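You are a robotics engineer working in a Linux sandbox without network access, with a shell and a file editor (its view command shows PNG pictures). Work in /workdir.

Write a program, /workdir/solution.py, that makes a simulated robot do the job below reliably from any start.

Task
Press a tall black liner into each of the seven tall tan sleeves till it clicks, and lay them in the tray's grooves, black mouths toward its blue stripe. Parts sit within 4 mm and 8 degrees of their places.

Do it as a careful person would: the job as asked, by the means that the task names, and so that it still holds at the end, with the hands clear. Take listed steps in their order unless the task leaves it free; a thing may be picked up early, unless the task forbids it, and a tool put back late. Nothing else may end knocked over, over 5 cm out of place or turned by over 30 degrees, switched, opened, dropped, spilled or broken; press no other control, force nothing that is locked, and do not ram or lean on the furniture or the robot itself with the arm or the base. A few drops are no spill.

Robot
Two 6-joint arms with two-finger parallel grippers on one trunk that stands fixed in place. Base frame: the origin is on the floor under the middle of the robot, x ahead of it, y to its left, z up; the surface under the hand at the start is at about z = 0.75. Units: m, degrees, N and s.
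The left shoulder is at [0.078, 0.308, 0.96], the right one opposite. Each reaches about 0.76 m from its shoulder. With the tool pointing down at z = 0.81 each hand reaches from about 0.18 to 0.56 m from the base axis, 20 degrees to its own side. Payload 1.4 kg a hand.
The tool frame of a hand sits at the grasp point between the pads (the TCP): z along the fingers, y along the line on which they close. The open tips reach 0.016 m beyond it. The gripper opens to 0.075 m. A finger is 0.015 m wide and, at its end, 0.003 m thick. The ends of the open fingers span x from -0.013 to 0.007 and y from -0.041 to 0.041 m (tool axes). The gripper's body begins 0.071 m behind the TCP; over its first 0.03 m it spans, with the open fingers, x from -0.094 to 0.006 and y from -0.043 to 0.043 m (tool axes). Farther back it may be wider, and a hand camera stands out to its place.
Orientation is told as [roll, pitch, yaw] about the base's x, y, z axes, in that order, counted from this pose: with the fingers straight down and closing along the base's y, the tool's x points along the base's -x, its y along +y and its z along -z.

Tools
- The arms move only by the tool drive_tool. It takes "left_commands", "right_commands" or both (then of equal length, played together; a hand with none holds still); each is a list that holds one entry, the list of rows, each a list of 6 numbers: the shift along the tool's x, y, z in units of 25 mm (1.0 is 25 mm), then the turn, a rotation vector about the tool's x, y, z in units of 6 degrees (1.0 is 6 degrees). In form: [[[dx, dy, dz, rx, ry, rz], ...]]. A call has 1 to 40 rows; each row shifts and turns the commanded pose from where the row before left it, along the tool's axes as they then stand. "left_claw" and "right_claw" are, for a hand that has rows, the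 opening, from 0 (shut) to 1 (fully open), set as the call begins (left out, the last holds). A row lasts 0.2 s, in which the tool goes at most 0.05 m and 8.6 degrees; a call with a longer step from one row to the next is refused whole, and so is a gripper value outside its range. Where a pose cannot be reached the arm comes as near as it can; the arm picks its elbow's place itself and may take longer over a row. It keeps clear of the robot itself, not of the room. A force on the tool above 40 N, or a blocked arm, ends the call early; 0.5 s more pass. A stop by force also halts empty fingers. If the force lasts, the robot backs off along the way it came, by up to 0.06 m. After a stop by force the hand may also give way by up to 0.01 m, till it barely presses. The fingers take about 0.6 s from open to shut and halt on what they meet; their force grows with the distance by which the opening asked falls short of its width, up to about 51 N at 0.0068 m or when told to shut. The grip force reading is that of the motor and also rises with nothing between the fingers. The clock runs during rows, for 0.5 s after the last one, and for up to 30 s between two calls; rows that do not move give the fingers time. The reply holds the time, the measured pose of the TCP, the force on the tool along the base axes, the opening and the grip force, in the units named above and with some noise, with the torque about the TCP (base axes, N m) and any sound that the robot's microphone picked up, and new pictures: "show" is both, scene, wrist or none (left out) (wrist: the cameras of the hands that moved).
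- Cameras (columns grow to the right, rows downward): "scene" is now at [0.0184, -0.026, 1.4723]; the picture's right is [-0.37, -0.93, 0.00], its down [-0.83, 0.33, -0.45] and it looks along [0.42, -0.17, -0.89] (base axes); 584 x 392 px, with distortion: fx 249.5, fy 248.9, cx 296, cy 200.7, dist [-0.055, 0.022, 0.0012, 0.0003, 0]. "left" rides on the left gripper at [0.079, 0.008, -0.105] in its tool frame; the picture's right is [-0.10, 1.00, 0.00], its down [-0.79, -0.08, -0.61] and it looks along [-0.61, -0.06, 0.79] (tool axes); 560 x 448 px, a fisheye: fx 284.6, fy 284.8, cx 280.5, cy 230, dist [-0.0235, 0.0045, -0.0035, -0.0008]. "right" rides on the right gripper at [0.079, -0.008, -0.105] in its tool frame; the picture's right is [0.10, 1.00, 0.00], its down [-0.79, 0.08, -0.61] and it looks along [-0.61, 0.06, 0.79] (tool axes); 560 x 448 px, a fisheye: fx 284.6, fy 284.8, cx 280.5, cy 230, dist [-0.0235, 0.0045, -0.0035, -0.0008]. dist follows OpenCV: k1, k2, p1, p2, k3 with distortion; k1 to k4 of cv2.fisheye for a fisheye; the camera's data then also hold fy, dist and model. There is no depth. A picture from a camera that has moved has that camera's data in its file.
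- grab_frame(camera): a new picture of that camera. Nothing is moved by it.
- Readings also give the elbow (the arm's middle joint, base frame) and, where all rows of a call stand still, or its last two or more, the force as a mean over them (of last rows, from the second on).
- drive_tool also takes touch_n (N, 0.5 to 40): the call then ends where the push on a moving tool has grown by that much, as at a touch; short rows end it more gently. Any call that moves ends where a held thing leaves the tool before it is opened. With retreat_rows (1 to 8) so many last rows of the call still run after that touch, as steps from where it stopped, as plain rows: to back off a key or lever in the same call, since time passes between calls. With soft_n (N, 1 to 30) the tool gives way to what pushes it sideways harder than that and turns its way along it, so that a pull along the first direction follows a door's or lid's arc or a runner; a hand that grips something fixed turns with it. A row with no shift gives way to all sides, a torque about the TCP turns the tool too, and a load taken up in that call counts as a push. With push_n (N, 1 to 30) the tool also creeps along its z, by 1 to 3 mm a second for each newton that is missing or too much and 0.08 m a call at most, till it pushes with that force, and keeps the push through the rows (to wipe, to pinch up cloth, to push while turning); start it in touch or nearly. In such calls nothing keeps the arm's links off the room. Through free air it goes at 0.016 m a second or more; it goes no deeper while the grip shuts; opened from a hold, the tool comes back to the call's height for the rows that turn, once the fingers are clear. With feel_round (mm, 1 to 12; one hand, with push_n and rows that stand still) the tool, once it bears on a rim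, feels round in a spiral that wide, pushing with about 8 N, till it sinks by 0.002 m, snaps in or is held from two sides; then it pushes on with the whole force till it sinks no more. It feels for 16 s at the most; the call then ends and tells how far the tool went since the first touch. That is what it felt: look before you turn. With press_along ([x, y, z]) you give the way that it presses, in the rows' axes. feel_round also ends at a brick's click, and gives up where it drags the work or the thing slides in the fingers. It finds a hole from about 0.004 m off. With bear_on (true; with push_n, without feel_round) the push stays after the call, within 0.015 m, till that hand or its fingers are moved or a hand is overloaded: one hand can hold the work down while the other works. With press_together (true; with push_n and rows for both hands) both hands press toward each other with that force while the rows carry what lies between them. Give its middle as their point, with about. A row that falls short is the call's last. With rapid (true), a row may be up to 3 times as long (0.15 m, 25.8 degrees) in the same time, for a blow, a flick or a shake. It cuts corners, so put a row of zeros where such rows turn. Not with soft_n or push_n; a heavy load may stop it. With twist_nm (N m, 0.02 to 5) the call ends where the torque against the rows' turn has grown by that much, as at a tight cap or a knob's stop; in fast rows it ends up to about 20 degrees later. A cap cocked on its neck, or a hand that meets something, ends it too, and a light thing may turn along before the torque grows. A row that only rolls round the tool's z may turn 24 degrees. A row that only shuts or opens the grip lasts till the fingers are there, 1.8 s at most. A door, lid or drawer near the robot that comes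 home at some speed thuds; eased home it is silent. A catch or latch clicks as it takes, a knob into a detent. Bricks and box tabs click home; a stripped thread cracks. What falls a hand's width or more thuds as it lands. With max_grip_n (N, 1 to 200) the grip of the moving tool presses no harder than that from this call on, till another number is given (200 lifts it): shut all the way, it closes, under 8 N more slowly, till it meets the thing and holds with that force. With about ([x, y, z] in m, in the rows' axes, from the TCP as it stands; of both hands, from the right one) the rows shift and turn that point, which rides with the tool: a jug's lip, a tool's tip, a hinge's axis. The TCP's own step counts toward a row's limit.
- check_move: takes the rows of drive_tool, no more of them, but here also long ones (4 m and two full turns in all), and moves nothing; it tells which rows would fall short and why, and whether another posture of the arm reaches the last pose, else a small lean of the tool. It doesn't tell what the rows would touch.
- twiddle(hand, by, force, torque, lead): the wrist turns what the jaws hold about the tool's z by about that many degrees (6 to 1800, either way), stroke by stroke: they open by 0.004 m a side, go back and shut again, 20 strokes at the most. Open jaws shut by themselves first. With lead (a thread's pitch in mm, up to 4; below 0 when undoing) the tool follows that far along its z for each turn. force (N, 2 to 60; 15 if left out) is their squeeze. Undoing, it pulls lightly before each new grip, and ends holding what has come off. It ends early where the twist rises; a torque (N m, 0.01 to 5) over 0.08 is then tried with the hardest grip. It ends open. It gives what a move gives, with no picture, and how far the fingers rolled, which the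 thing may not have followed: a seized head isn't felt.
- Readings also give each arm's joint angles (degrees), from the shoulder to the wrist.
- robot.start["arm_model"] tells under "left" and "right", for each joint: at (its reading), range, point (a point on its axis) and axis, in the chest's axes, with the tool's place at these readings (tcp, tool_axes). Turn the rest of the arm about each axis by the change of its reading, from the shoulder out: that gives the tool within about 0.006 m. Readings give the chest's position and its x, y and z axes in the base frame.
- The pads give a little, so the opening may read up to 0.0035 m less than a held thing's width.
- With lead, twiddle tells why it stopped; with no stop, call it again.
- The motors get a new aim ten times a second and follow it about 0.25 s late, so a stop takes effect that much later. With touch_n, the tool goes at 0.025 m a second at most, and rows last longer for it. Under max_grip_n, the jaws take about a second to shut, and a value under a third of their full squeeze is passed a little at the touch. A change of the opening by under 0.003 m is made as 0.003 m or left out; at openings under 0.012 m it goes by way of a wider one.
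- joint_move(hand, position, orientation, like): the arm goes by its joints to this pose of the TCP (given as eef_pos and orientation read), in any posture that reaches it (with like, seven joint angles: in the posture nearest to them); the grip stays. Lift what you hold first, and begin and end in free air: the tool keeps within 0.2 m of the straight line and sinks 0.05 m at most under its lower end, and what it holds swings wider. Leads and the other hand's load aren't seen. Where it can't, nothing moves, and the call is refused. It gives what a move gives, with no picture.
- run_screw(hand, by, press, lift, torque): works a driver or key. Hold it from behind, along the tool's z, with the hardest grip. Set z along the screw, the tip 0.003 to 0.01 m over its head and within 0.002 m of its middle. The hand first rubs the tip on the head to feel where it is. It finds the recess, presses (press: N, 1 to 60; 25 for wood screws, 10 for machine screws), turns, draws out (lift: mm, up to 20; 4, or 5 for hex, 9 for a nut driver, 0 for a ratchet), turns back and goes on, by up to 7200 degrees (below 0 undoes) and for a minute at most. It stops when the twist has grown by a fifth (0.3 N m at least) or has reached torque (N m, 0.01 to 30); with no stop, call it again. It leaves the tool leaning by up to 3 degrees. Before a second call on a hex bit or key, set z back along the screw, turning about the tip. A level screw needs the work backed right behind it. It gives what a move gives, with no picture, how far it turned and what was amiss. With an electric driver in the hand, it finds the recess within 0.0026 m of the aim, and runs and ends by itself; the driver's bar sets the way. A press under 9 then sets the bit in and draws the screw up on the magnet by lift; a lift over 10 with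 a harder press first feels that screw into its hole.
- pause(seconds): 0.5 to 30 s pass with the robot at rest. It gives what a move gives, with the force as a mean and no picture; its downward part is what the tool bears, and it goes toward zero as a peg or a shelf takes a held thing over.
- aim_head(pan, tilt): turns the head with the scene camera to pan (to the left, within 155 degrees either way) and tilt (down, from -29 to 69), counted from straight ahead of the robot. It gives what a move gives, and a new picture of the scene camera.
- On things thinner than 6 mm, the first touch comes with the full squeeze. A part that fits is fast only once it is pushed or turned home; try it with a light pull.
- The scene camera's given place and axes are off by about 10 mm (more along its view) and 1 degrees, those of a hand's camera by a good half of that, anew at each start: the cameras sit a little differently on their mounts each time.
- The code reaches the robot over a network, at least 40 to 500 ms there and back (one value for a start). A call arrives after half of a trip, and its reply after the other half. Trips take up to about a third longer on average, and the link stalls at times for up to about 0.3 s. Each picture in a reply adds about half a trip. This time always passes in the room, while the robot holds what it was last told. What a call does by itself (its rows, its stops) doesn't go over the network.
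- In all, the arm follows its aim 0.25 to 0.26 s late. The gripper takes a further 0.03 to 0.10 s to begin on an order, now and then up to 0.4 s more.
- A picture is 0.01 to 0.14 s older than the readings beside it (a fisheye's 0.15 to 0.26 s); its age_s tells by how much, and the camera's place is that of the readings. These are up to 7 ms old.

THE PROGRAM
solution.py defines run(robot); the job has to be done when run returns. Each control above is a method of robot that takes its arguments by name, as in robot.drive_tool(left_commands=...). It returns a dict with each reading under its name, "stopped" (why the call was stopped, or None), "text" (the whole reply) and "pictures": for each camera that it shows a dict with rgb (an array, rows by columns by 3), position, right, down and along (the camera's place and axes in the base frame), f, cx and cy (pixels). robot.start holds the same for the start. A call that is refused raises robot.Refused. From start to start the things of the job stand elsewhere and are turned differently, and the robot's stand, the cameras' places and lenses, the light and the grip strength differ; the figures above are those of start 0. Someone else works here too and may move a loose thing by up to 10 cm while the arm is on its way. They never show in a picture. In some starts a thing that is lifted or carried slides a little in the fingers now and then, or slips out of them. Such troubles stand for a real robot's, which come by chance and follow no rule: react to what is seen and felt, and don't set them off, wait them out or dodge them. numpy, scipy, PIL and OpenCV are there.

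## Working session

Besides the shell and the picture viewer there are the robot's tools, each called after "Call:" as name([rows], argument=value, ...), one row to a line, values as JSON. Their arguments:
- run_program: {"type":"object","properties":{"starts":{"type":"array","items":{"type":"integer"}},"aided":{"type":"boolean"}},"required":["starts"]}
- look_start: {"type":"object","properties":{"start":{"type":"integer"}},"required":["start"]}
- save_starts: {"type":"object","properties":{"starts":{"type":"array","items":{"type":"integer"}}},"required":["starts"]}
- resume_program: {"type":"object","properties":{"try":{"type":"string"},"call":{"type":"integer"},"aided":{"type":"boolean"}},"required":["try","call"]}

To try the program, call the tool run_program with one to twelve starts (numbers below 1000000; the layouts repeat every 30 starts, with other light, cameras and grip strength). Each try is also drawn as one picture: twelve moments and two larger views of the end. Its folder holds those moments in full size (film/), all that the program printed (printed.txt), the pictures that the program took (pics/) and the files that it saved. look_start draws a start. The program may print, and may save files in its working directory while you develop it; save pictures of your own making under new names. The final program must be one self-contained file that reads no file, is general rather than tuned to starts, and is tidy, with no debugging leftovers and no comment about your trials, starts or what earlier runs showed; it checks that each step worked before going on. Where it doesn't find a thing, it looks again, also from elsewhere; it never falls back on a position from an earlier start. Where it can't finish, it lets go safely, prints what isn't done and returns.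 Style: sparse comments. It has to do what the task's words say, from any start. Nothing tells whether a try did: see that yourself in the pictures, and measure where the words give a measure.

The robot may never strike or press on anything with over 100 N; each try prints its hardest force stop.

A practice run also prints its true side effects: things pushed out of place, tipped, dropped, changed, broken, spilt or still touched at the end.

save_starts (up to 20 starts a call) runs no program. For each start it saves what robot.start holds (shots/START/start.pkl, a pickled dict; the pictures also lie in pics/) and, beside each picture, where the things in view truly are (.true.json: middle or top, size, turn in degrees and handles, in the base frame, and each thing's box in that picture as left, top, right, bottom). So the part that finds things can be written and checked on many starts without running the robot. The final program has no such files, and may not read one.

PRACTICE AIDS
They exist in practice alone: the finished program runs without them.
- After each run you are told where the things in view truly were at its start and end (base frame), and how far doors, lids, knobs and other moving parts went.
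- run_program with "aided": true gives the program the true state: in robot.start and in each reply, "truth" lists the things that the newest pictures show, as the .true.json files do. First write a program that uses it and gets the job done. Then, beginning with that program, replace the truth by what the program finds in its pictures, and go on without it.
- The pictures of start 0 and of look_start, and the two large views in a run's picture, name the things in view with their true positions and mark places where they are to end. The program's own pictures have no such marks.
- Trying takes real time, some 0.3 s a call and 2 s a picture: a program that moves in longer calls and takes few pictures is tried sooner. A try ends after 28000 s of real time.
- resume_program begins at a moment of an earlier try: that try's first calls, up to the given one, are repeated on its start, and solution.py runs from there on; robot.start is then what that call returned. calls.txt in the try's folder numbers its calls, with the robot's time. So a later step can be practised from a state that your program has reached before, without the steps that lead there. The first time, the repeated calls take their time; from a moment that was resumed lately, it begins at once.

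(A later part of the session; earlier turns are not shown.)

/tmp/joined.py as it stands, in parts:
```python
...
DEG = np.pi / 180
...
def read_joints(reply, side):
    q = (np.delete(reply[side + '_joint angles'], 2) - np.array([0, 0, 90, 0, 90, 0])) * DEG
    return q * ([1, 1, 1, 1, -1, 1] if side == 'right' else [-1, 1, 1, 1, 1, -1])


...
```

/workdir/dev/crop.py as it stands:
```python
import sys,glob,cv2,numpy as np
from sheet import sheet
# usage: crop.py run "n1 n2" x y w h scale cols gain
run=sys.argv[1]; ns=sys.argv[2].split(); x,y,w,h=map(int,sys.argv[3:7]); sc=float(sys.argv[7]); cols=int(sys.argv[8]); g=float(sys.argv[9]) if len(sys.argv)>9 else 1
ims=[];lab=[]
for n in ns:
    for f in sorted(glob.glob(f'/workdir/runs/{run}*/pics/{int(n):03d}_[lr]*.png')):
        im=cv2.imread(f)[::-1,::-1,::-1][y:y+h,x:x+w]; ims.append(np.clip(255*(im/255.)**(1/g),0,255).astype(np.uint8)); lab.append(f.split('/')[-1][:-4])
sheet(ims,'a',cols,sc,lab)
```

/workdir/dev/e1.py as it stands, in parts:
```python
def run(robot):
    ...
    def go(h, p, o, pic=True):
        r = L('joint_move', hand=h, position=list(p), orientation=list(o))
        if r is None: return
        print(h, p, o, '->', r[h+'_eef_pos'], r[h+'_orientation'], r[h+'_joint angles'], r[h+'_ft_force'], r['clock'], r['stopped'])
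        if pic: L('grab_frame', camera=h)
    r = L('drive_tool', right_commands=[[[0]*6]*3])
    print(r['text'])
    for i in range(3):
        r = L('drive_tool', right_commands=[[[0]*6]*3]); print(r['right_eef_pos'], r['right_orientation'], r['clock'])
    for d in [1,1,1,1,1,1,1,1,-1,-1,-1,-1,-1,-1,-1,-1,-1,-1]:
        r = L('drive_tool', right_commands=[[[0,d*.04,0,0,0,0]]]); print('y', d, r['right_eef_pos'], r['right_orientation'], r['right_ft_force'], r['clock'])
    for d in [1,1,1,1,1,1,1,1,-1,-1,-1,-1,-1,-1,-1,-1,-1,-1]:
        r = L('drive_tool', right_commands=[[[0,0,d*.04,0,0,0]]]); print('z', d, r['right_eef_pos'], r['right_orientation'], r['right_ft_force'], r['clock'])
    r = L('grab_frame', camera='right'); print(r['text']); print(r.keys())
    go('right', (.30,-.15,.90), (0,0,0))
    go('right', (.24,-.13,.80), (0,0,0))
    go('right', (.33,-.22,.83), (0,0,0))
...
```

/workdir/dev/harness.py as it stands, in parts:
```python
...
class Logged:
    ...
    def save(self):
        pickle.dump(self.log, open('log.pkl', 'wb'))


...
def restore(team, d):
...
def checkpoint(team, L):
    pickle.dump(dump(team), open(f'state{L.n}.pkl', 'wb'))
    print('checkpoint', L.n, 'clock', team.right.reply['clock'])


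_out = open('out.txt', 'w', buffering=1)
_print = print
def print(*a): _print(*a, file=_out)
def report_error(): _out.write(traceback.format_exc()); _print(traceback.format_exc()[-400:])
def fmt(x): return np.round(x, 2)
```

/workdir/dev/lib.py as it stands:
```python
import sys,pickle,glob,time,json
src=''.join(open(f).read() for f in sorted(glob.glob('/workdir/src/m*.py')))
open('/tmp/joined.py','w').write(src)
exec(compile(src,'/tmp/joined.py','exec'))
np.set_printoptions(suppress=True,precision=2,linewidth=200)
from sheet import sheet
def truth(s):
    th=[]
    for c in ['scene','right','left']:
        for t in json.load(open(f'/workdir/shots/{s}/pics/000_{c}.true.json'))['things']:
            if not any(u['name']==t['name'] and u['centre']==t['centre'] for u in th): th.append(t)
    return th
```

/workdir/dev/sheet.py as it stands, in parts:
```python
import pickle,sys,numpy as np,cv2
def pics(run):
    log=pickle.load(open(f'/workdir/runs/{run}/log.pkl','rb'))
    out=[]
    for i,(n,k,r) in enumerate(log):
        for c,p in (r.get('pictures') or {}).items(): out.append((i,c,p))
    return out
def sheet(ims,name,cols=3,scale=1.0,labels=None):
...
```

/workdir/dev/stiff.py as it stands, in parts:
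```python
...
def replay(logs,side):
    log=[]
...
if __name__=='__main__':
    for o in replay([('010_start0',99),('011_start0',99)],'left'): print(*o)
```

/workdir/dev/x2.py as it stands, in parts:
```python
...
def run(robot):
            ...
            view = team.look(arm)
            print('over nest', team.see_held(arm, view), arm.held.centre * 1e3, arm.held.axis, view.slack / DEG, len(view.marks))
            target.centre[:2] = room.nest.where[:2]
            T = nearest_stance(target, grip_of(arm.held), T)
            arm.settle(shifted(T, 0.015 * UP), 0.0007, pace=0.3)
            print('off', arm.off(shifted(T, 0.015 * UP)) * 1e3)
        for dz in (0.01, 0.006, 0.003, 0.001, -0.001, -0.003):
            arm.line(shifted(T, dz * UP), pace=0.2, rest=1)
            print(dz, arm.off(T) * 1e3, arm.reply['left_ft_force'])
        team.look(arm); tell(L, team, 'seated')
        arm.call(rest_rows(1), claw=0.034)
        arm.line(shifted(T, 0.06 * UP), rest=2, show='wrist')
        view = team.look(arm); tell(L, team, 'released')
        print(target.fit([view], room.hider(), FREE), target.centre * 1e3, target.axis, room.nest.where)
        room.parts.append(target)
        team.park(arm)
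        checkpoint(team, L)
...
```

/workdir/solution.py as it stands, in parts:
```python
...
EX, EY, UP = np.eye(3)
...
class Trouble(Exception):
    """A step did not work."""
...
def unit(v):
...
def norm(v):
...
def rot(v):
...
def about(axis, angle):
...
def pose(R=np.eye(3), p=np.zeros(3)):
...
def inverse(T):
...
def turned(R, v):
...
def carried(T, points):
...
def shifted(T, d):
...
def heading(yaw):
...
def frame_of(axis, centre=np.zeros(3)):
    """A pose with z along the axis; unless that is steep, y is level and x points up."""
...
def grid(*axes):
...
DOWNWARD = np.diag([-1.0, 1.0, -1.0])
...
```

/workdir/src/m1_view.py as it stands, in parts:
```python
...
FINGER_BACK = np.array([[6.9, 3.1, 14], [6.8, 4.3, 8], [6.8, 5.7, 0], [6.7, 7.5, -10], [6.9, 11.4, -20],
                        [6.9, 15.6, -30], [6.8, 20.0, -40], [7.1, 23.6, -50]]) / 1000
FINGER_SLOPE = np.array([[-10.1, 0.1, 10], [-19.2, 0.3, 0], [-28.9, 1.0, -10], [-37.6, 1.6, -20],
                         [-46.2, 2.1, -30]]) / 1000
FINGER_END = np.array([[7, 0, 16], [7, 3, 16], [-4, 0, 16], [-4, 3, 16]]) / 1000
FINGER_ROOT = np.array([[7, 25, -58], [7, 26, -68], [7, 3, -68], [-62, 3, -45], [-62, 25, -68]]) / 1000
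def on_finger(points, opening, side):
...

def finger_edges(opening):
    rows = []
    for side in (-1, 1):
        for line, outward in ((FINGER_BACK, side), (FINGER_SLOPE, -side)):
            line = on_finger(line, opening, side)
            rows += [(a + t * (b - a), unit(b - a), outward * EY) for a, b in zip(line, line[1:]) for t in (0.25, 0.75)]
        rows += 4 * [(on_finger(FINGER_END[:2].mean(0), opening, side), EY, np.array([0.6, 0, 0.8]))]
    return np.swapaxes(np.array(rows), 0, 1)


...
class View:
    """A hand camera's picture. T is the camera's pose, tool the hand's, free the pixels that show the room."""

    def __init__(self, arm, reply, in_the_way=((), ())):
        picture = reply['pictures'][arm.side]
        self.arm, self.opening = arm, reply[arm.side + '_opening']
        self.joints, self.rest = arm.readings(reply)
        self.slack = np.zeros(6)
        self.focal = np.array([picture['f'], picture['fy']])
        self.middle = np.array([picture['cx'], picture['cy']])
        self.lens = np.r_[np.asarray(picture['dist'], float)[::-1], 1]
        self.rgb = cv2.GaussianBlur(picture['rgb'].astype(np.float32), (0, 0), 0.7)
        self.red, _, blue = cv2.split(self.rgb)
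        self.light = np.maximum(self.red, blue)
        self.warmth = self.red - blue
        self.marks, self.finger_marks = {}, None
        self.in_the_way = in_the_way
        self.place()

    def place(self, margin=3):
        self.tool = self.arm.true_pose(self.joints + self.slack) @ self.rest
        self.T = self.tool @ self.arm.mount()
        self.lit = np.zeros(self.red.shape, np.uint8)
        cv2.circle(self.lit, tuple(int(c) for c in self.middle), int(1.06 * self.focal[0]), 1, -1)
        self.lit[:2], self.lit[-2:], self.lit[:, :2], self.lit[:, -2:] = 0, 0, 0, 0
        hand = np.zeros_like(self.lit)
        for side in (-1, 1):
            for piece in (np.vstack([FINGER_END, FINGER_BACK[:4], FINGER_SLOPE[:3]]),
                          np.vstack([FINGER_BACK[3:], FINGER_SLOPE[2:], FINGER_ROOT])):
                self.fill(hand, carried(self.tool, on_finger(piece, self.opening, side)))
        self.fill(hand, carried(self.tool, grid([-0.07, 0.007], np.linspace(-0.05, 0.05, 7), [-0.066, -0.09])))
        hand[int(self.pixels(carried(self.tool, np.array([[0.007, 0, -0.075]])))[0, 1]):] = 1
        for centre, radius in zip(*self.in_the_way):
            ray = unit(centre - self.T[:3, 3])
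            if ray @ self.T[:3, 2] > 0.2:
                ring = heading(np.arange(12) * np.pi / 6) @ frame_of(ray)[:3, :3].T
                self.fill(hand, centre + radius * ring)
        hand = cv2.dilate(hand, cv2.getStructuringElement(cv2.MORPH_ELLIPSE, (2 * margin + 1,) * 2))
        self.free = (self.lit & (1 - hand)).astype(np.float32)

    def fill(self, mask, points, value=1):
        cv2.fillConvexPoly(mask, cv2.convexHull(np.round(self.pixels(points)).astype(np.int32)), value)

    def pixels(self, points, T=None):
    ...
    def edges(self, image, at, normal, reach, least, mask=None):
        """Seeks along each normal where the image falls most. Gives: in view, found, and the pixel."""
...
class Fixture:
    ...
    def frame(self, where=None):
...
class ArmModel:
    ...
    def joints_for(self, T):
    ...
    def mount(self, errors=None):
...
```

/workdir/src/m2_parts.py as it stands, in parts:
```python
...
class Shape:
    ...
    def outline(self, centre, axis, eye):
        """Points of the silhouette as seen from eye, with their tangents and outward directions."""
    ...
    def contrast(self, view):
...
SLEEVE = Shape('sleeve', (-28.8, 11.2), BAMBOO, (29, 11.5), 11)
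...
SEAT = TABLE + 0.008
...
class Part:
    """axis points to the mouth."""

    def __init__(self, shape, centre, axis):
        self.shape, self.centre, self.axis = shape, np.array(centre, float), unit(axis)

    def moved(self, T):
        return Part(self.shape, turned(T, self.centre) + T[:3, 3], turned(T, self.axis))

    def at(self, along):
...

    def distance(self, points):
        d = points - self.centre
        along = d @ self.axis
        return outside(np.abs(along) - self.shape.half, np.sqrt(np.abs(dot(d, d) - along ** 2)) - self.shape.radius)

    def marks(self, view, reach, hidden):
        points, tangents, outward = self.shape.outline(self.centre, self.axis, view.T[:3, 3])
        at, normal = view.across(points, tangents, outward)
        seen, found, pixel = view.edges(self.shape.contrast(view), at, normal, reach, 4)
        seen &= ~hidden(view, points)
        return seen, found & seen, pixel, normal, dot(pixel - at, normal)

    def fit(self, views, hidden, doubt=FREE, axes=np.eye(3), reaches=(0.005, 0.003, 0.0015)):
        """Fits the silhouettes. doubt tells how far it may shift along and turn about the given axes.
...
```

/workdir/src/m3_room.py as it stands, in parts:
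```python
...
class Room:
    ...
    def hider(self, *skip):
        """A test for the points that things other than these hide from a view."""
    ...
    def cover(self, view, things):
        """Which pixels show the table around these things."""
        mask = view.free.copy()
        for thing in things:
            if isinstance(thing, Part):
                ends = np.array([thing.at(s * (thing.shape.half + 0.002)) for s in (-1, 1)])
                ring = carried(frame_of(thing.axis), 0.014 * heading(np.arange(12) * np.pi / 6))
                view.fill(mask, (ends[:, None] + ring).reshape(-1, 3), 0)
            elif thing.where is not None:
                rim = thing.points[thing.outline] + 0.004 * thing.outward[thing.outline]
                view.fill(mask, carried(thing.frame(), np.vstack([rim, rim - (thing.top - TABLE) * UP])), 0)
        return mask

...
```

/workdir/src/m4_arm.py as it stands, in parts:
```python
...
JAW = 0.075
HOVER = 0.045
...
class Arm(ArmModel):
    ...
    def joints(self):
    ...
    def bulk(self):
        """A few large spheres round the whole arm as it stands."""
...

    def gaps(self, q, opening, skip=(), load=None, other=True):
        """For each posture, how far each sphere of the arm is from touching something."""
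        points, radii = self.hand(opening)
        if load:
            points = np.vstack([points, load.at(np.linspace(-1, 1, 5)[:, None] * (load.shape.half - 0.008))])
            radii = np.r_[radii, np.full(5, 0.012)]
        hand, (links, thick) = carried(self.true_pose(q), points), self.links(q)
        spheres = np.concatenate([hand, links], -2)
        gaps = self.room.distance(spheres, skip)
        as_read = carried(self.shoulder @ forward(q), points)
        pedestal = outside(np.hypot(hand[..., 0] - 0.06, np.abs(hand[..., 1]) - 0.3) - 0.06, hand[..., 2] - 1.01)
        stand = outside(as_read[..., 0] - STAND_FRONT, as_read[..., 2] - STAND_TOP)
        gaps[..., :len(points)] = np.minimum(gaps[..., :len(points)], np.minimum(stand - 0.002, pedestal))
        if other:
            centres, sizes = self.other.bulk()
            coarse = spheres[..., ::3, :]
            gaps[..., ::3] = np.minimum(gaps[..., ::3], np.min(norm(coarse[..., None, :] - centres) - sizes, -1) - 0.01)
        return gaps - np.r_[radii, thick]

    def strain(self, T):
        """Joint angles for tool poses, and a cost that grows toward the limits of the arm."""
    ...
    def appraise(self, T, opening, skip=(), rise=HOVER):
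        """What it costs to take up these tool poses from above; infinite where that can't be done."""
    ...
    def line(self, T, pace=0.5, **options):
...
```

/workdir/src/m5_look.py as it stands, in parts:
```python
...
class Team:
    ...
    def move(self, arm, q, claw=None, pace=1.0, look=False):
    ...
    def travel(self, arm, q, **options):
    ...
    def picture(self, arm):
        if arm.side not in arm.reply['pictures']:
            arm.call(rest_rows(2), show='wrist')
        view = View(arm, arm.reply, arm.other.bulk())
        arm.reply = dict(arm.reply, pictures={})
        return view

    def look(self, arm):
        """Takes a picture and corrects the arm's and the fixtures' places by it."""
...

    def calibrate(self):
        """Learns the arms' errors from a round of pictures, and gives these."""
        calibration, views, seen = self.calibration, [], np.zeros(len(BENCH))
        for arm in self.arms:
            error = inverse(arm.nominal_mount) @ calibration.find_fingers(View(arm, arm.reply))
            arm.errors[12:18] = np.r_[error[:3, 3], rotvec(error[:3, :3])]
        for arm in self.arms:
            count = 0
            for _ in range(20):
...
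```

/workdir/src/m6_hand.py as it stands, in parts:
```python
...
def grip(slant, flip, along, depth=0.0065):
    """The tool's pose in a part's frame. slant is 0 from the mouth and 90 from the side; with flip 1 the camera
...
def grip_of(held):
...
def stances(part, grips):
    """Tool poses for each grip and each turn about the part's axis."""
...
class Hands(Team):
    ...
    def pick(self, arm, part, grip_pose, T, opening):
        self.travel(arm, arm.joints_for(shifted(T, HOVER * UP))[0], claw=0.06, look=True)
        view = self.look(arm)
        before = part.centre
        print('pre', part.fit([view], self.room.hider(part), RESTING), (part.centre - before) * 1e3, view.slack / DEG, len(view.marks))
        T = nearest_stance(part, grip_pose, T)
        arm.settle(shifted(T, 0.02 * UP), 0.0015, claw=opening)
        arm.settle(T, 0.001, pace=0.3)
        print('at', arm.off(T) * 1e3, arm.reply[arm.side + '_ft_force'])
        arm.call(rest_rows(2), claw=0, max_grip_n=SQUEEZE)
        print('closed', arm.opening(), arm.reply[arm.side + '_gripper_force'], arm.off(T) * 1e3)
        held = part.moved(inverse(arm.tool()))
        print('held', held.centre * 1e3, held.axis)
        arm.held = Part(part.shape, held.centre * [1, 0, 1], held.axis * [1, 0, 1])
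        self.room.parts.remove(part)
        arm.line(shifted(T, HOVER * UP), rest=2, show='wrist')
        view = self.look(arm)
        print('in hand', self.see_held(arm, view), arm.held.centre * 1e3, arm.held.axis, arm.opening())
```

```bash
cd /workdir/dev; python - <<'E'
from stiff import *
log=pickle.load(open('/workdir/runs/012_start0/log.pkl','rb'))
prev=None
for o in replay([('012_start0',999)],'right'):
    r=log[o[0]][2]
    print(o[0],o[1],np.array(r['right_eef_pos'])*1e3,r['right_orientation'],(read_joints(r,'right')/DEG),o[4])
E
```

```text
1 [-0.2  0.6 -2.2] [ 430.2 -100.6  902.2] [0.5, -30.2, 24.3] [28.6 17.3 14.9 27.6 -1.7  3.7] [-0.8, -0.5, -0.1]
2 [ 0.   0.5 -1.9] [ 430.  -100.5  901.9] [0.4, -30.1, 24.5] [28.6 17.3 14.9 27.7 -1.7  3.5] [-1.3, -0.7, -0.7]
3 [ 0.   0.5 -1.8] [ 430.  -100.5  901.8] [0.4, -30.1, 24.5] [28.6 17.3 14.9 27.6 -1.7  3.5] [-0.5, 0.0, -0.3]
4 [ 0.   0.5 -1.8] [ 430.  -100.5  901.8] [0.4, -30.1, 24.5] [28.6 17.4 14.9 27.6 -1.7  3.5] [0.0, -1.4, 0.2]
5 [-0.89  1.52 -1.7 ] [ 428.  -100.6  898.9] [0.4, -29.7, 24.7] [28.7 17.5 15.3 27.5 -1.6  3.5] [0.6, 0.3, 1.7]
6 [-1.2   1.3  -1.87] [425.4 -99.5 896.3] [0.4, -29.3, 25.0] [29.  17.6 15.7 27.5 -1.6  3.5] [0.5, 0.4, 0.2]
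7 [-1.53  1.66 -1.81] [422.8 -99.  893.5] [0.6, -28.6, 24.8] [29.2 17.9 15.7 27.8 -1.5  3.9] [3.9, 2.6, 1.1]
8 [-2.59  1.19 -2.42] [420.9 -97.7 891.4] [0.8, -28.1, 25.0] [29.3 18.2 15.7 28.1 -1.2  3.8] [-5.3, -3.2, -0.1]
9 [-1.46  0.59 -1.9 ] [416.8 -96.3 888.2] [1.0, -27.5, 25.0] [29.8 18.3 16.2 28.1 -1.2  4.3] [1.0, 0.7, 1.3]
10 [-1.65  0.46 -2.95] [414.  -95.4 886.6] [1.2, -27.0, 25.1] [29.9 18.4 16.2 28.3 -1.   4.3] [2.8, 0.4, 1.9]
11 [-1.66  0.1  -2.67] [411.  -94.3 883.7] [1.4, -26.4, 25.0] [30.2 18.6 16.5 28.5 -0.9  4.7] [0.8, -0.2, 1.2]
12 [-2.39  0.52 -3.26] [408.7 -94.  881.7] [1.8, -25.8, 24.9] [30.2 18.8 16.5 28.8 -0.5  4.8] [0.6, -0.3, 0.8]
13 [0.44 0.2  0.13] [408.9 -94.4 880.9] [1.8, -25.7, 24.8] [30.2 19.  16.5 28.8 -0.6  4.9] [1.6, 0.4, 1.5]
14 [1.45 0.06 1.35] [410.9 -95.  882.3] [1.7, -25.8, 24.7] [30.  19.  16.1 29.  -0.7  4.8] [-1.6, -1.1, -0.8]
15 [ 2.84 -0.51  3.  ] [412.5 -95.2 883.3] [1.4, -26.2, 25.2] [30.  18.9 16.  28.8 -0.7  4.3] [0.5, 0.1, -1.4]
16 [ 2.81 -0.61  3.08] [415.5 -95.9 885.9] [1.2, -26.7, 25.1] [29.8 18.9 15.6 28.8 -0.9  4.2] [0.9, 1.8, -1.2]
17 [ 2.27 -1.24  2.29] [419.  -96.1 889.4] [1.0, -27.6, 25.0] [29.6 18.5 15.5 28.4 -1.1  4.1] [1.5, 2.4, -0.1]
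18 [ 2.6  -0.8   3.13] [421.6 -97.4 891.3] [0.7, -28.0, 25.3] [29.4 18.4 15.3 28.3 -1.2  3.6] [-1.1, -0.4, -0.7]
19 [ 2.51 -1.08  3.4 ] [424.6 -98.  893.8] [0.5, -28.5, 25.1] [29.2 18.3 15.  28.2 -1.4  3.6] [0.5, 0.4, -1.6]
20 [ 2.  -0.7  3.2] [428.  -99.3 896.8] [0.1, -29.1, 25.2] [29.  18.2 14.7 28.  -1.8  3.3] [3.3, 2.6, 0.7]
21 [ 2.57 -0.64  3.43] [ 430.3 -100.3  899.4] [-0.2, -29.6, 25.1] [28.8 18.  14.5 27.9 -2.   3.2] [2.3, 1.3, -0.5]
22 [ 2.41 -0.22  2.98] [ 433.3 -101.7  902.7] [-0.1, -30.4, 24.8] [28.4 17.6 14.5 27.6 -1.9  3.1] [0.4, 0.8, 0.2]
23 [ 2.74 -0.32  3.17] [ 435.8 -102.6  905.4] [-0.4, -31.2, 25.0] [28.3 17.2 14.6 27.  -2.1  2.8] [3.7, 1.9, -1.0]
24 [ 2.63 -0.75  3.58] [ 438.7 -103.2  907.9] [-0.7, -31.7, 25.2] [28.1 17.2 14.3 26.9 -2.3  2.5] [5.4, 3.8, 0.1]
25 [ 3.21 -0.9   4.82] [ 440.9 -104.1  909.6] [-1.3, -32.0, 25.2] [28.  17.2 14.1 26.8 -2.7  2.4] [4.7, 2.6, -0.6]
26 [ 3.16 -0.89  5.19] [ 443.7 -105.2  912.2] [-1.3, -32.7, 25.1] [27.7 16.9 14.  26.4 -2.7  2.2] [4.7, 2.4, -1.0]
27 [ 4.08 -0.51  6.08] [ 445.5 -106.7  914.3] [-1.9, -33.1, 25.3] [27.6 16.7 13.9 26.3 -3.2  2. ] [-1.4, -0.3, -1.8]
28 [ 2.88 -0.75  5.1 ] [ 449.4 -107.6  918.3] [-2.1, -34.0, 25.1] [27.4 16.4 13.7 25.9 -3.4  1.9] [-0.4, 0.0, -1.0]
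29 [ 0.88 -0.11  1.88] [ 448.7 -107.1  918.5] [-2.0, -33.9, 25.1] [27.5 16.4 13.7 26.1 -3.3  2. ] [-0.4, 0.9, -0.5]
30 [-1.04  0.01 -0.81] [ 447.9 -106.1  918.2] [-1.8, -33.9, 25.1] [27.6 16.4 13.7 26.1 -3.2  2. ] [0.1, 0.7, -0.2]
31 [-1.49  0.8  -1.48] [ 445.6 -105.8  915.9] [-1.7, -33.3, 25.2] [27.7 16.5 13.9 26.4 -3.1  2.1] [-0.7, -0.6, 0.2]
32 [-1.87  0.85 -2.32] [ 443.2 -104.8  913.8] [-1.5, -32.9, 25.2] [27.9 16.6 14.1 26.4 -2.9  2.2] [1.2, 0.3, 0.6]
33 [-2.66  1.58 -3.13] [ 441.2 -104.5  911.7] [-1.3, -32.4, 25.0] [28.  16.7 14.3 26.6 -2.9  2.5] [1.3, 0.2, 1.1]
34 [-1.79  0.98 -2.72] [ 437.5 -102.9  908.4] [-1.1, -31.8, 25.3] [28.4 16.9 14.6 26.8 -2.7  2.6] [1.6, 0.3, 1.1]
35 [-2.33  0.76 -3.27] [ 435.2 -101.7  906.1] [-0.7, -31.3, 25.2] [28.5 17.1 14.7 27.  -2.4  2.8] [-0.4, -1.0, -0.2]
36 [-2.4  0.5 -3.4] [ 432.4 -100.5  903.4] [-0.4, -30.7, 25.0] [28.8 17.3 14.9 27.2 -2.4  3.3] [0.7, -0.5, 1.8]
37 [-0.72  2.68 -0.21] [420.4 -83.2 894.6] [2.5, -28.1, 25.0] [30.6 19.3 13.4 29.1 -0.2  5. ] [-2.4, -2.1, -0.8]
38 [-0.92  2.68 -0.41] [420.6 -83.2 894.8] [2.5, -28.1, 25.0] [30.6 19.3 13.4 29.1 -0.2  4.9] [-1.6, -1.5, -0.9]
39 [ 1.3 -0.9  2.6] [428.7 -99.1 897.4] [0.4, -29.4, 24.9] [28.8 18.1 14.8 27.7 -1.5  3.4] [5.7, 3.8, 0.7]
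40 [ 1.3 -0.5  2.5] [428.7 -99.5 897.5] [0.4, -29.4, 24.8] [28.8 18.  14.9 27.7 -1.5  3.4] [1.4, 1.5, 0.6]
41 [-1.32  3.18 -1.01] [421.  -83.7 895.4] [2.3, -28.1, 24.9] [30.5 19.3 13.3 29.3 -0.3  4.9] [-5.8, -2.2, -0.7]
42 [-0.92  2.38 -1.01] [420.6 -82.9 895.4] [2.3, -28.1, 25.1] [30.7 19.3 13.3 29.3 -0.4  5. ] [-1.6, -1.9, -0.4]
43 [ 1.4 -1.4  2. ] [428.6 -98.6 898. ] [0.5, -29.5, 24.7] [28.9 18.  14.8 27.7 -1.5  3.6] [3.9, 2.6, 1.0]
44 [ 1.5 -1.4  2.2] [428.5 -98.6 897.8] [0.5, -29.5, 24.7] [28.9 18.  14.8 27.8 -1.5  3.6] [2.1, 0.8, 0.3]
45 [-1.22  1.78 -0.71] [420.9 -82.3 895.1] [2.3, -28.3, 24.9] [30.7 19.3 13.3 29.  -0.4  5.1] [-1.3, -1.8, -0.4]
46 [-1.22  1.78 -0.71] [420.9 -82.3 895.1] [2.4, -28.3, 24.9] [30.7 19.3 13.3 29.  -0.4  5.1] [-2.1, -0.9, 0.0]
47 [ 2.2 -2.3  2.6] [427.8 -97.7 897.4] [0.2, -29.5, 25.3] [29.1 18.  15.  27.5 -1.7  3.3] [0.6, -0.8, -0.7]
48 [ 1.7 -1.3  2.9] [428.3 -98.7 897.1] [0.2, -29.5, 25.2] [29.  18.  15.  27.5 -1.6  3.3] [1.9, 1.3, 0.4]
49 [-0.41  2.51 -0.24] [425.4 -92.7 897.4] [0.9, -29.2, 25.0] [29.7 18.2 14.5 28.1 -1.4  4.1] [-2.5, -2.6, -0.3]
50 [-0.41  2.61 -0.34] [425.4 -92.8 897.5] [0.9, -29.2, 25.0] [29.7 18.2 14.5 28.1 -1.4  4.1] [-1.9, -1.7, -0.7]
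51 [ 1.8 -1.9  3.3] [428.2 -98.1 896.7] [0.2, -29.5, 25.3] [29.1 18.1 15.  27.5 -1.7  3.3] [2.5, 1.2, 0.7]
52 [ 1.9 -2.   3.4] [428.1 -98.  896.6] [0.2, -29.5, 25.3] [29.1 18.1 15.  27.5 -1.7  3.3] [1.0, 2.0, 0.5]
53 [-0.91  2.21 -0.54] [425.9 -92.4 897.7] [1.0, -29.3, 25.1] [29.6 18.3 14.5 27.9 -1.2  3.9] [-3.9, -2.6, -1.2]
54 [-0.91  1.91 -0.64] [425.9 -92.1 897.8] [1.1, -29.4, 25.1] [29.6 18.3 14.5 27.9 -1.1  3.9] [-1.8, -1.1, -0.3]
55 [ 1.2 -1.4  1.4] [428.8 -98.6 898.6] [0.3, -29.7, 25.2] [28.9 17.9 15.  27.5 -1.6  3.2] [-1.3, 0.7, -1.1]
56 [ 1.3 -1.4  1.4] [428.7 -98.6 898.6] [0.3, -29.7, 25.2] [28.9 17.9 15.  27.5 -1.5  3.2] [0.9, 0.7, -0.6]
57 [-1.17  2.7   0.26] [409.4 -64.4 888.8] [5.4, -25.8, 24.8] [32.5 21.3 11.6 30.9  2.   6.9] [-3.3, -3.4, -0.7]
58 [-1.17  2.7   0.16] [409.4 -64.4 888.9] [5.3, -25.9, 24.8] [32.5 21.2 11.6 30.8  2.   6.9] [-1.5, -1.3, -0.7]
59 [ 1.1 -2.2  2.3] [428.9 -97.8 897.7] [0.3, -29.4, 24.9] [29.  18.3 14.5 27.9 -1.7  3.6] [3.8, 2.5, 0.4]
60 [ 1.1 -2.   2.4] [428.9 -98.  897.6] [0.2, -29.4, 24.9] [29.  18.3 14.5 27.9 -1.8  3.6] [1.8, 2.1, 0.8]
61 [-1.07  2.1  -0.24] [409.3 -63.8 889.3] [5.5, -25.9, 24.6] [32.6 21.2 11.6 30.8  2.   7.1] [-1.8, -1.6, -0.3]
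62 [-1.17  2.1  -0.34] [409.4 -63.8 889.4] [5.4, -25.9, 24.7] [32.6 21.2 11.6 30.8  1.9  7.1] [-1.0, -1.4, 0.6]
63 [ 1.3 -2.   2.7] [428.7 -98.  897.3] [0.2, -29.3, 24.9] [29.1 18.3 14.5 27.9 -1.8  3.6] [1.6, 1.0, 0.4]
64 [ 1.4 -2.   2.7] [428.6 -98.  897.3] [0.2, -29.3, 24.9] [29.1 18.3 14.5 27.9 -1.8  3.6] [1.7, 1.4, 0.2]
65 [-0.43 -0.53  0.54] [430.  -93.4 893.7] [1.2, -29.9, 25.0] [29.1 18.7 15.  26.3 -0.8  3.6] [-0.8, -1.0, -0.4]
66 [-0.52  1.17 -1.37] [ 428.8 -106.   894.9] [0.3, -28.7, 23.9] [28.  18.2 15.  28.2 -1.7  3.6] [-0.5, 0.1, 1.1]
67 [0.11 0.3  0.68] [ 432.8 -105.   902.3] [0.0, -29.9, 24.6] [28.  17.5 14.5 28.1 -1.7  2.9] [4.1, 1.2, 0.4]
68 [0.09 0.48 0.75] [ 431.7 -100.9  901.4] [2.0, -30.1, 23.1] [27.9 17.6 14.8 27.5 -0.5  4.1] [-1.7, -1.1, -1.0]
69 [-0.28 -0.2   1.61] [ 442.9 -114.9  913.3] [0.7, -32.3, 21.9] [26.  16.  14.7 27.  -1.6  3.5] [3.2, 2.9, 1.5]
```

```bash
cd /workdir; python - <<'E'
import re
def sub(f,a,b):
    s=open(f).read(); assert s.count(a)==1,(f,a,s.count(a)); open(f,'w').write(s.replace(a,b))
f='src/m1_view.py'
sub(f,'''def finger_edges(opening):''','''def finger_pieces(opening):
    pieces = (np.vstack([FINGER_END, FINGER_BACK[:4], FINGER_SLOPE[:3]]),
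              np.vstack([FINGER_BACK[3:], FINGER_SLOPE[2:], FINGER_ROOT]))
    return [on_finger(piece, opening, side) for side in (-1, 1) for piece in pieces]


def finger_edges(opening):''')
sub(f,'''    """A hand camera's picture. T is the camera's pose, tool the hand's, free the pixels that show the room."""

    def __init__(self, arm, reply, in_the_way=((), ())):''','''    """A hand camera's picture. T is the camera's pose and tool the hand's; the pixels in unmasked show
    neither arm, those in free show nothing that the arms hold either."""

    def __init__(self, arm, reply, in_the_way=(), loads=()):''')
sub(f,"        self.in_the_way = in_the_way\n","        self.in_the_way, self.loads = in_the_way, loads\n")
s=open(f).read()
a=s.index("        hand = np.zeros_like(self.lit)"); b=s.index("    def fill(self")
s=s[:a]+'''        hands, loads = np.zeros((2,) + self.lit.shape, np.uint8)
        for piece in [*finger_pieces(self.opening), grid([-0.07, 0.007], np.linspace(-0.05, 0.05, 7), [-0.066, -0.09])]:
            self.fill(hands, carried(self.tool, piece))
        hands[int(self.pixels(carried(self.tool, np.array([[0.007, 0, -0.075]])))[0, 1]):] = 1
        for mask, pieces in ((hands, self.in_the_way), (loads, self.loads)):
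            for piece in pieces:
                if unit(piece.mean(0) - self.T[:3, 3]) @ self.T[:3, 2] > 0.2:
                    self.fill(mask, piece)
        disc = cv2.getStructuringElement(cv2.MORPH_ELLIPSE, (2 * margin + 1,) * 2)
        self.unmasked = (self.lit & (1 - cv2.dilate(hands, disc))).astype(np.float32)
        self.free = self.unmasked * (1 - cv2.dilate(loads, disc))

'''+s[b:]
open(f,'w').write(s)
f='src/m2_parts.py'
sub(f,'''    def distance(self, points):
        d = points''','''    def hull(self, margin=0):
        ring = carried(frame_of(self.axis), (self.shape.radius + margin) * heading(np.arange(12) * np.pi / 6))
        return np.vstack([self.at(s * (self.shape.half + margin)) + ring for s in (-1, 1)])

    def distance(self, points):
        d = points''')
sub(f,"        seen, found, pixel = view.edges(self.shape.contrast(view), at, normal, reach, 4)\n",
"        mask = view.unmasked if self.in_hand else view.free\n        seen, found, pixel = view.edges(self.shape.contrast(view), at, normal, reach, 4, mask)\n")
sub(f,'''    def __init__(self, shape, centre, axis):
        self.shape, self.centre, self.axis = shape, np.array(centre, float), unit(axis)

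    def moved(self, T):
        return Part(self.shape, turned(T, self.centre) + T[:3, 3], turned(T, self.axis))
''','''    def __init__(self, shape, centre, axis, in_hand=False):
        self.shape, self.centre, self.axis, self.in_hand = shape, np.array(centre, float), unit(axis), in_hand

    def moved(self, T):
        return Part(self.shape, turned(T, self.centre) + T[:3, 3], turned(T, self.axis), self.in_hand)
''')
f='src/m3_room.py'
sub(f,'''                ends = np.array([thing.at(s * (thing.shape.half + 0.002)) for s in (-1, 1)])
                ring = carried(frame_of(thing.axis), 0.014 * heading(np.arange(12) * np.pi / 6))
                view.fill(mask, (ends[:, None] + ring).reshape(-1, 3), 0)
''','''                view.fill(mask, thing.hull(0.0025), 0)
''')
f='src/m4_arm.py'
sub(f,'''    def gaps(self, q''','''    def pieces(self):
        """Convex sets of points that cover the arm as it stands."""
        ball = unit(grid(*[[-1, 0.01, 1]] * 3))
        housing = grid([-0.097, 0.011], [-0.046, 0.046], [-0.063, -0.095])
        centres, radii = self.bulk()
        far = norm(centres - self.tool()[:3, 3]) > 0.11
        return ([carried(self.tool(), piece) for piece in [*finger_pieces(self.opening()), housing]]
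                + [centre + radius * ball for centre, radius in zip(centres[far], radii[far])])

    def gaps(self, q''')
f='src/m5_look.py'
sub(f,'''        view = View(arm, arm.reply, arm.other.bulk())
        arm.reply = dict(arm.reply, pictures={})
''','''        loads = [a.held.moved(a.tool()).hull(0.0015) for a in self.arms if a.held]
        view = View(arm, arm.reply, arm.other.pieces(), loads)
        arm.reply = dict(arm.reply, pictures={})
''')
sub(f,'''    def calibrate(self):''','''    def lookouts(self, arm, point, near, far, count=3000):
        """Postures from which the camera shows a point, their costs, and the directions from it to the camera."""
        tilt = self.rng.normal(0, 22 * DEG, (count, 3)) * [1, 1, 0]
        R = rot(tilt) @ about(UP, self.rng.uniform(-np.pi, np.pi, count)) @ DOWNWARD
        back = -turned(R, unit(self.rng.uniform([-0.5, -0.15, 1], [-0.05, 0.15, 1], (count, 3))))
        eye = point + self.rng.uniform(near, far, (count, 1)) * back
        q, cost = arm.strain(pose(R, eye - turned(R, arm.mount()[:3, 3])))
        ok = np.isfinite(cost)
        return q[ok], cost[ok] + 0.1 * norm(q[ok] - arm.joints()), back[ok]

    def clearest(self, arm, q, cost, margin, other=False):
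        """The cheapest of these postures that is clear of everything."""
        for some in np.array_split(q[np.argsort(cost)][:600], 20):
            clear = arm.gaps(some, JAW, load=arm.held, other=other).min(-1, initial=1) > margin
            if clear.any():
                return some[clear][0]
        raise Trouble(f'no place for the {arm.side} arm to look from')

    def watch(self, arm, point):
        """Brings the other hand's camera to where it sees the point across this hand's line of sight."""
        q, cost, back = self.lookouts(arm.other, point, 0.2, 0.27)
        tool = arm.tool()
        across = np.abs(back @ tool[:3, 1])
        cost = cost + 3 * np.abs(across - 0.65) + 4 * np.abs(back[:, 2] - 0.6) + 2 * np.maximum(-back @ tool[:3, 2] - 0.3, 0)
        self.move(arm.other, self.clearest(arm.other, q, cost, 0.03, True), claw=JAW, look=True)

    def calibrate(self):''')
f='src/m6_hand.py'
sub(f,"held.axis * [1, 0, 1])","held.axis * [1, 0, 1], True)")
E
cat > dev/common.py <<'E'


def resumed(robot, run, call, start=0):
    L = Logged(robot, call)
    L.start = pickle.load(open(f'/workdir/shots/{start}/start.pkl', 'rb'))
    team = Hands(L); restore(team, pickle.load(open(f'/workdir/runs/{run}/state{call}.pkl', 'rb')))
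    for a in team.arms: a.reply = dict(robot.start, pictures={})
    return L, team


def choose(team, arm, part, target, grips, gap=0.012, skip2=()):
    opening = 2 * part.shape.waist + gap
    A, B = stances(part, grips), stances(target, grips)
    a, b = arm.appraise(A, opening, (part,)), arm.appraise(B, opening - 0.004, skip2 + (part,))
    total = a.min(1) + b.min(1)
    print('plan', fmt(a.min(1)), fmt(b.min(1)))
    g = np.argmin(total)
    return grips[g], A[g, a[g].argmin()], opening, total[g]


def to_target(team, arm, target, skip=(), hover=HOVER):
    B = stances(target, grip_of(arm.held))
    b = arm.appraise(B, arm.opening() + 0.008, skip)
    print('place cost', b.min())
    T = B[b.argmin()]
    team.travel(arm, arm.joints_for(shifted(T, hover * UP))[0], pace=0.7, look=True)
    return T


def tell(L, team, what, at=(0.43, -0.09), r=0.03):
    for t in L.truth:
        if norm(np.array(t['centre'][:2]) - at) < r: print('   truth', what, t['name'], t['centre'], 'tilt', t['tilt'], 'yaw', t['yaw'], t['foot_top_z'])


def overlay(view, parts, fixtures, name, centre, half=70, k=4):
    img = cv2.resize(view.rgb.clip(0, 255).astype(np.uint8), None, fx=k, fy=k, interpolation=cv2.INTER_CUBIC)
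    img = (255 * (img / 255.) ** 0.75).astype(np.uint8)
    img[cv2.resize(view.unmasked, None, fx=k, fy=k) < 0.5, 2] //= 2
    def dots(p, c):
        for u in view.pixels(p): cv2.circle(img, tuple(np.round((u + 0.5) * k - 0.5).astype(int).tolist()), 2, c, -1)
    for p in parts: dots(p.shape.outline(p.centre, p.axis, view.T[:3, 3])[0], (0, 255, 0))
    for f in fixtures: dots(carried(f.frame(), f.points), (255, 0, 0))
    u, v = (view.pixels(centre[None])[0] * k).astype(int)
    img = cv2.copyMakeBorder(img, *[half * k] * 4, 0)[v:v + 2 * half * k, u:u + 2 * half * k]
    cv2.imwrite(name + '.png', img[::-1, ::-1, ::-1])
E
cat > mk.sh <<'E'
#!/bin/sh
cd /workdir; cat src/m*.py dev/harness.py dev/common.py dev/$1.py > solution.py; python -m py_compile solution.py
E
cat > dev/x4.py <<'E'


def stereo(team, arm, name=None):
    a = team.look(arm); b = team.look(arm.other); a.place()
    part = arm.held.moved(a.tool)
    r = part.fit([a, b], team.room.hider(), np.array([.005, .005, .005, .1, .1, .1]), reaches=(0.004, 0.002, 0.001))
    held = part.moved(inverse(a.tool))
    print('stereo', fmt(r), 'held', held.centre * 1e3, held.axis * 100, 'was', arm.held.centre * 1e3, arm.held.axis * 100, 'tip', (part.at(-part.shape.half) - team.room.nest.frame()[:3, 3]) * 1e3)
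    arm.held = held
    if name:
        for v in (a, b): overlay(v, [part], team.room.fixtures, f'{name}_{v.arm.side}', part.at(-0.02))
    return a, b


def run(robot):
    L, team = resumed(robot, '010_start0', 19)
    try:
        room = team.room
        for p in room.parts:
            if p.axis[2] < -.9: p.axis = -p.axis
        arm = team.left
        part = min((p for p in room.parts if p.shape is SLEEVE), key=lambda p: norm(p.centre[:2] - [.43, 0.01]))
        target = Part(SLEEVE, np.r_[room.nest.where[:2], SEAT + 0.029], UP)
        grips = np.array([grip(a, f, 0.008) for a in (0, 15, 30) for f in (1,)])
        g, T, opening, cost = choose(team, arm, part, target, grips)
        team.pick(arm, part, g, T, opening)
        T = to_target(team, arm, target, hover=0.025)
        team.watch(arm, room.nest.frame()[:3, 3] + 0.02 * UP)
        stereo(team, arm, 'h')
        checkpoint(team, L)
        def goal(dx, dy, z):
            target.centre = np.r_[room.nest.where[:2] + [dx, dy], room.nest.top + 0.029 + z]
            part = arm.held.moved(arm.tool())
            R = rot(np.cross(part.axis, UP))
            return pose(R, target.centre - R @ part.centre) @ arm.tool()
        def tip():
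            return (arm.held.moved(arm.tool()).at(-0.029) - room.nest.frame()[:3, 3]) * 1e3
        for dx, dy in [(0, 0), (1, 0), (2, 0), (3, 0), (-1, 0), (-2, 0), (-3, 0), (0, 1.5), (0, 2.5), (0, -1.5), (0, -2.5), (0, 0)]:
            print('---', dx, dy)
            dx, dy = dx / 1e3, dy / 1e3
            for z in (0.014, 0.010, 0.007, 0.0045, 0.002):
                arm.line(goal(dx, dy, z), pace=0.3)
            print('  ', tip())
            if abs(dx) != 0.001: stereo(team, arm)
            for k in range(3 if dx or dy else 5):
                arm.line(shifted(arm.tool(), -0.0035 * UP), pace=0.2)
                print('  ', tip(), arm.reply['left_ft_force'])
            if not (dx or dy):
                stereo(team, arm, 'in'); tell(L, team, 'in')
                arm.line(shifted(arm.tool(), 0.007 * UP), pace=0.3)
            arm.line(shifted(arm.tool(), 0.025 * UP), pace=0.3)
    except Exception:
        report_error()
    L.save()
E
./mk.sh x4
```

```text
(no output)
```

Call:
resume_program(try="010_start0", call=19, aided=true)

```text
start 0: the program ran to its end; ended at 101 s after 9 calls; force stops 0; side effects: tall sleeve is still touched; picture: runs/013_start0/film.png
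truly, at the start (base frame, m): striped grooved tray middle [0.238, -0.129, 0.756], turned -91.0 degrees; tall tan sleeve middle [0.503, 0.184, 0.783], turned -89.0 degrees; tall tan sleeve middle [0.507, 0.13, 0.783], turned -89.0 degrees; tall tan sleeve middle [0.503, 0.076, 0.783], turned -89.0 degrees; tall tan sleeve middle [0.507, 0.022, 0.783], turned -89.0 degrees; tall tan sleeve middle [0.429, 0.022, 0.783], turned -89.0 degrees; tall tan sleeve middle [0.431, 0.165, 0.766], turned -80.0 degrees; tall tan sleeve middle [0.432, 0.101, 0.766], turned -95.0 degrees; tall black liner middle [0.491, -0.065, 0.76], turned -79.0 degrees; tall black liner middle [0.34, -0.117, 0.761], turned -140.0 degrees; tall black liner middle [0.523, -0.35, 0.76], turned -53.0 degrees; tall black liner middle [0.59, -0.346, 0.761], turned -127.0 degrees; tall black liner middle [0.333, -0.219, 0.761], turned -95.0 degrees; tall black liner middle [0.522, -0.139, 0.761], turned -167.0 degrees; tall black liner middle [0.395, -0.449, 0.761], turned -4.0 degrees; liner rack middle [0.44, -0.275, 0.758], turned -90.0 degrees
truly, at the end (base frame, m): striped grooved tray middle [0.238, -0.129, 0.756], turned -91.0 degrees; tall tan sleeve middle [0.503, 0.184, 0.783], turned -89.0 degrees; tall tan sleeve middle [0.507, 0.13, 0.783], turned -89.0 degrees; tall tan sleeve middle [0.503, 0.076, 0.783], turned -89.0 degrees; tall tan sleeve middle [0.507, 0.022, 0.783], turned -89.0 degrees; tall tan sleeve middle [0.43, -0.092, 0.818], turned -109.0 degrees; tall tan sleeve middle [0.431, 0.165, 0.766], turned -80.0 degrees; tall tan sleeve middle [0.432, 0.101, 0.766], turned -95.0 degrees; tall black liner middle [0.491, -0.065, 0.76], turned -79.0 degrees; tall black liner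 middle [0.34, -0.117, 0.761], turned -140.0 degrees; tall black liner middle [0.523, -0.35, 0.76], turned -53.0 degrees; tall black liner middle [0.59, -0.346, 0.761], turned -127.0 degrees; tall black liner middle [0.333, -0.219, 0.761], turned -95.0 degrees; tall black liner middle [0.522, -0.139, 0.761], turned -167.0 degrees; tall black liner middle [0.395, -0.449, 0.761], turned -4.0 degrees; liner rack middle [0.44, -0.275, 0.758], turned -90.0 degrees
^^^^^^^^^^^^^^^^^^^^^
  File "solution.py", line 1184, in watch
    self.move(arm.other, self.clearest(arm.other, q, cost, 0.03, True), claw=JAW, look=True)
                         ~~~~~~~~~~~~~^^^^^^^^^^^^^^^^^^^^^^^^^^^^^^^^
  File "solution.py", line 1176, in clearest
    raise Trouble(f'no place for the {arm.side} arm to look from')
<run_path>.Trouble: no place for the right arm to look from
```

```bash
cd /workdir; d=$(ls -d runs/* | tail -1); cat $d/out.txt; ls $d
```

```text
plan [0.06 0.05 0.04] [ inf 0.38 0.26]
pre (np.float64(1.0), np.float64(0.8076923076923077)) [1.28 1.47 0.07] [0. 0. 0. 0. 0. 0.] 0
at [ 0.32 -0.87  2.27] [0.8, -0.5, -0.4]
closed 0.023 25.8 [ 0.14 -1.05  2.5 ]
held [-3.25  0.95 19.61] [ 0.5  -0.   -0.87]
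in hand (np.float64(0.7692307692307693), np.float64(0.95)) [-1.22 -0.1  16.86] [ 0.5   0.01 -0.86] 0.023
place cost 0.27907736402906935
Traceback (most recent call last):
  File "solution.py", line 1413, in run
    team.watch(arm, room.nest.frame()[:3, 3] + 0.02 * UP)
    ~~~~~~~~~~^^^^^^^^^^^^^^^^^^^^^^^^^^^^^^^^^^^^^^^^^^^
  File "solution.py", line 1184, in watch
    self.move(arm.other, self.clearest(arm.other, q, cost, 0.03, True), claw=JAW, look=True)
                         ~~~~~~~~~~~~~^^^^^^^^^^^^^^^^^^^^^^^^^^^^^^^^
  File "solution.py", line 1176, in clearest
    raise Trouble(f'no place for the {arm.side} arm to look from')
<run_path>.Trouble: no place for the right arm to look from
calls.txt
film
film.png
log.pkl
out.txt
pics
printed.txt
solution.py
```

```bash
cd /workdir/dev; cat >> lib.py <<'E'
_h=open('/workdir/dev/harness.py').read()
exec(_h[:_h.index("_out = open")]); exec(open('/workdir/dev/common.py').read())
fmt=lambda x: np.round(x,2)
class Dummy:
    def __init__(s,start): s.start=start; s.Refused=RuntimeError
def load_team(state,start=0,reply=None,cls=None):
    team=(cls or Hands)(Dummy(pickle.load(open(f'/workdir/shots/{start}/start.pkl','rb')))); restore(team,pickle.load(open(f'/workdir/runs/{state}','rb')))
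    if reply:
        for a in team.arms: a.reply=reply
    return team
def log_of(run): return pickle.load(open(glob.glob(f'/workdir/runs/{run}*/log.pkl')[0],'rb'))
E
cat > t12.py <<'E'
from lib import *
team=load_team('010_start0/state19.pkl',0,log_of('013')[-1][2]); room=team.room
arm=team.left; point=room.nest.frame()[:3,3]+.02*UP
print(arm.tool())
for near,far in ((.2,.27),(.27,.35)):
    q,cost,back=team.lookouts(arm.other,point,near,far); print(len(q))
    g=arm.other.gaps(q,JAW,other=False).min(-1); g2=arm.other.gaps(q,JAW).min(-1)
    print((g>.03).sum(),(g2>.03).sum(),(g2>.015).sum())
    ok=g2>.015
    for i in np.where(ok)[0][:20]: print(back[i],back[i]@arm.tool()[:3,1],g[i],g2[i])
E
python t12.py; python crop.py 013 "28 29 30 40 41" 0 0 560 448 1 3
```

```text
[[ 0.8   0.35  0.48  0.43]
 [ 0.31 -0.94  0.16 -0.1 ]
 [ 0.51  0.02 -0.86  0.84]
 [ 0.    0.    0.    1.  ]]
1200
1132 0 9
[-0.18 -0.49  0.85] 0.41927309435880905 0.03802833187092865 0.022193983886293723
[ 0.   -0.62  0.79] 0.5974523591052158 0.02913581799812731 0.02913581799812731
[ 0.04 -0.47  0.88] 0.47627443099213296 0.04588874845885274 0.029352701049213625
[ 0.25 -0.04  0.97] 0.14990371296227323 0.08620125573095856 0.016316916402421503
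[-0.12 -0.64  0.76] 0.5771038551627725 0.058639394161037965 0.023735030848064827
[-0.15 -0.43  0.89] 0.36903598582038005 0.07743869941272392 0.015203666140764367
[-0.1  -0.28  0.95] 0.2544657686125895 0.045149937939414415 0.027821233930543917
[-0.04 -0.27  0.96] 0.2650308529205764 0.029951249336412564 0.02866787227642349
[-0.47 -0.58  0.66] 0.4003015377339271 0.0347273648823379 0.017991858613189516
889
849 38 69
[-0.05 -0.3   0.95] 0.2879673622305535 0.07455256265398745 0.025795366016379936
[-0.34 -0.64  0.7 ] 0.4962307465210258 0.10863223854028443 0.018937645559281232
[-0.04 -0.8   0.6 ] 0.7502662157365316 0.09932625004928326 0.03152051313902554
[-0.08 -0.26  0.96] 0.24307398707603559 0.12316294547056562 0.054506641876403965
[-0.04 -0.81  0.58] 0.7643118981765495 0.1441048068120764 0.01962398964678096
[-0.11 -0.56  0.82] 0.5015366119706347 0.12240189516131421 0.08444287311604323
[-0.  -0.6  0.8] 0.5783416521868486 0.0911579801454692 0.0674431362784684
[-0.26 -0.41  0.87] 0.3150302481221884 0.09210208729154969 0.018284168447206064
[-0.03 -0.9   0.44] 0.8416960035092949 0.13304641706856477 0.02747753716846668
[-0.06 -0.63  0.78] 0.5877817827750749 0.0797422116252713 0.019929207968683887
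[-0.16 -0.64  0.75] 0.5651303274345874 0.08535705374859616 0.08535705374859616
[-0.49 -0.79  0.38] 0.578419562658904 0.05005536802641049 0.021461463928336626
[-0.18 -0.72  0.67] 0.6280076021173591 0.05605971340406993 0.05605971340406993
[-0.35 -0.8   0.48] 0.6432129354081907 0.10062884010331648 0.045220191382766124
[-0.16 -0.58  0.8 ] 0.5042278562724328 0.08413795358833606 0.06769602470963519
[-0.19 -0.62  0.76] 0.5361258837045705 0.10058315449006647 0.050401280753222734
[-0.05 -0.33  0.94] 0.31796942364561614 0.12322858996093611 0.05925366905595294
[-0.17 -0.36  0.92] 0.30223904973830246 0.1359053934200792 0.025738356423247937
[-0.44 -0.42  0.79] 0.2649647501377672 0.1484700361591223 0.034951055179777285
[-0.08 -0.32  0.94] 0.29789219218862634 0.06947930658768592 0.03244879600467695
```

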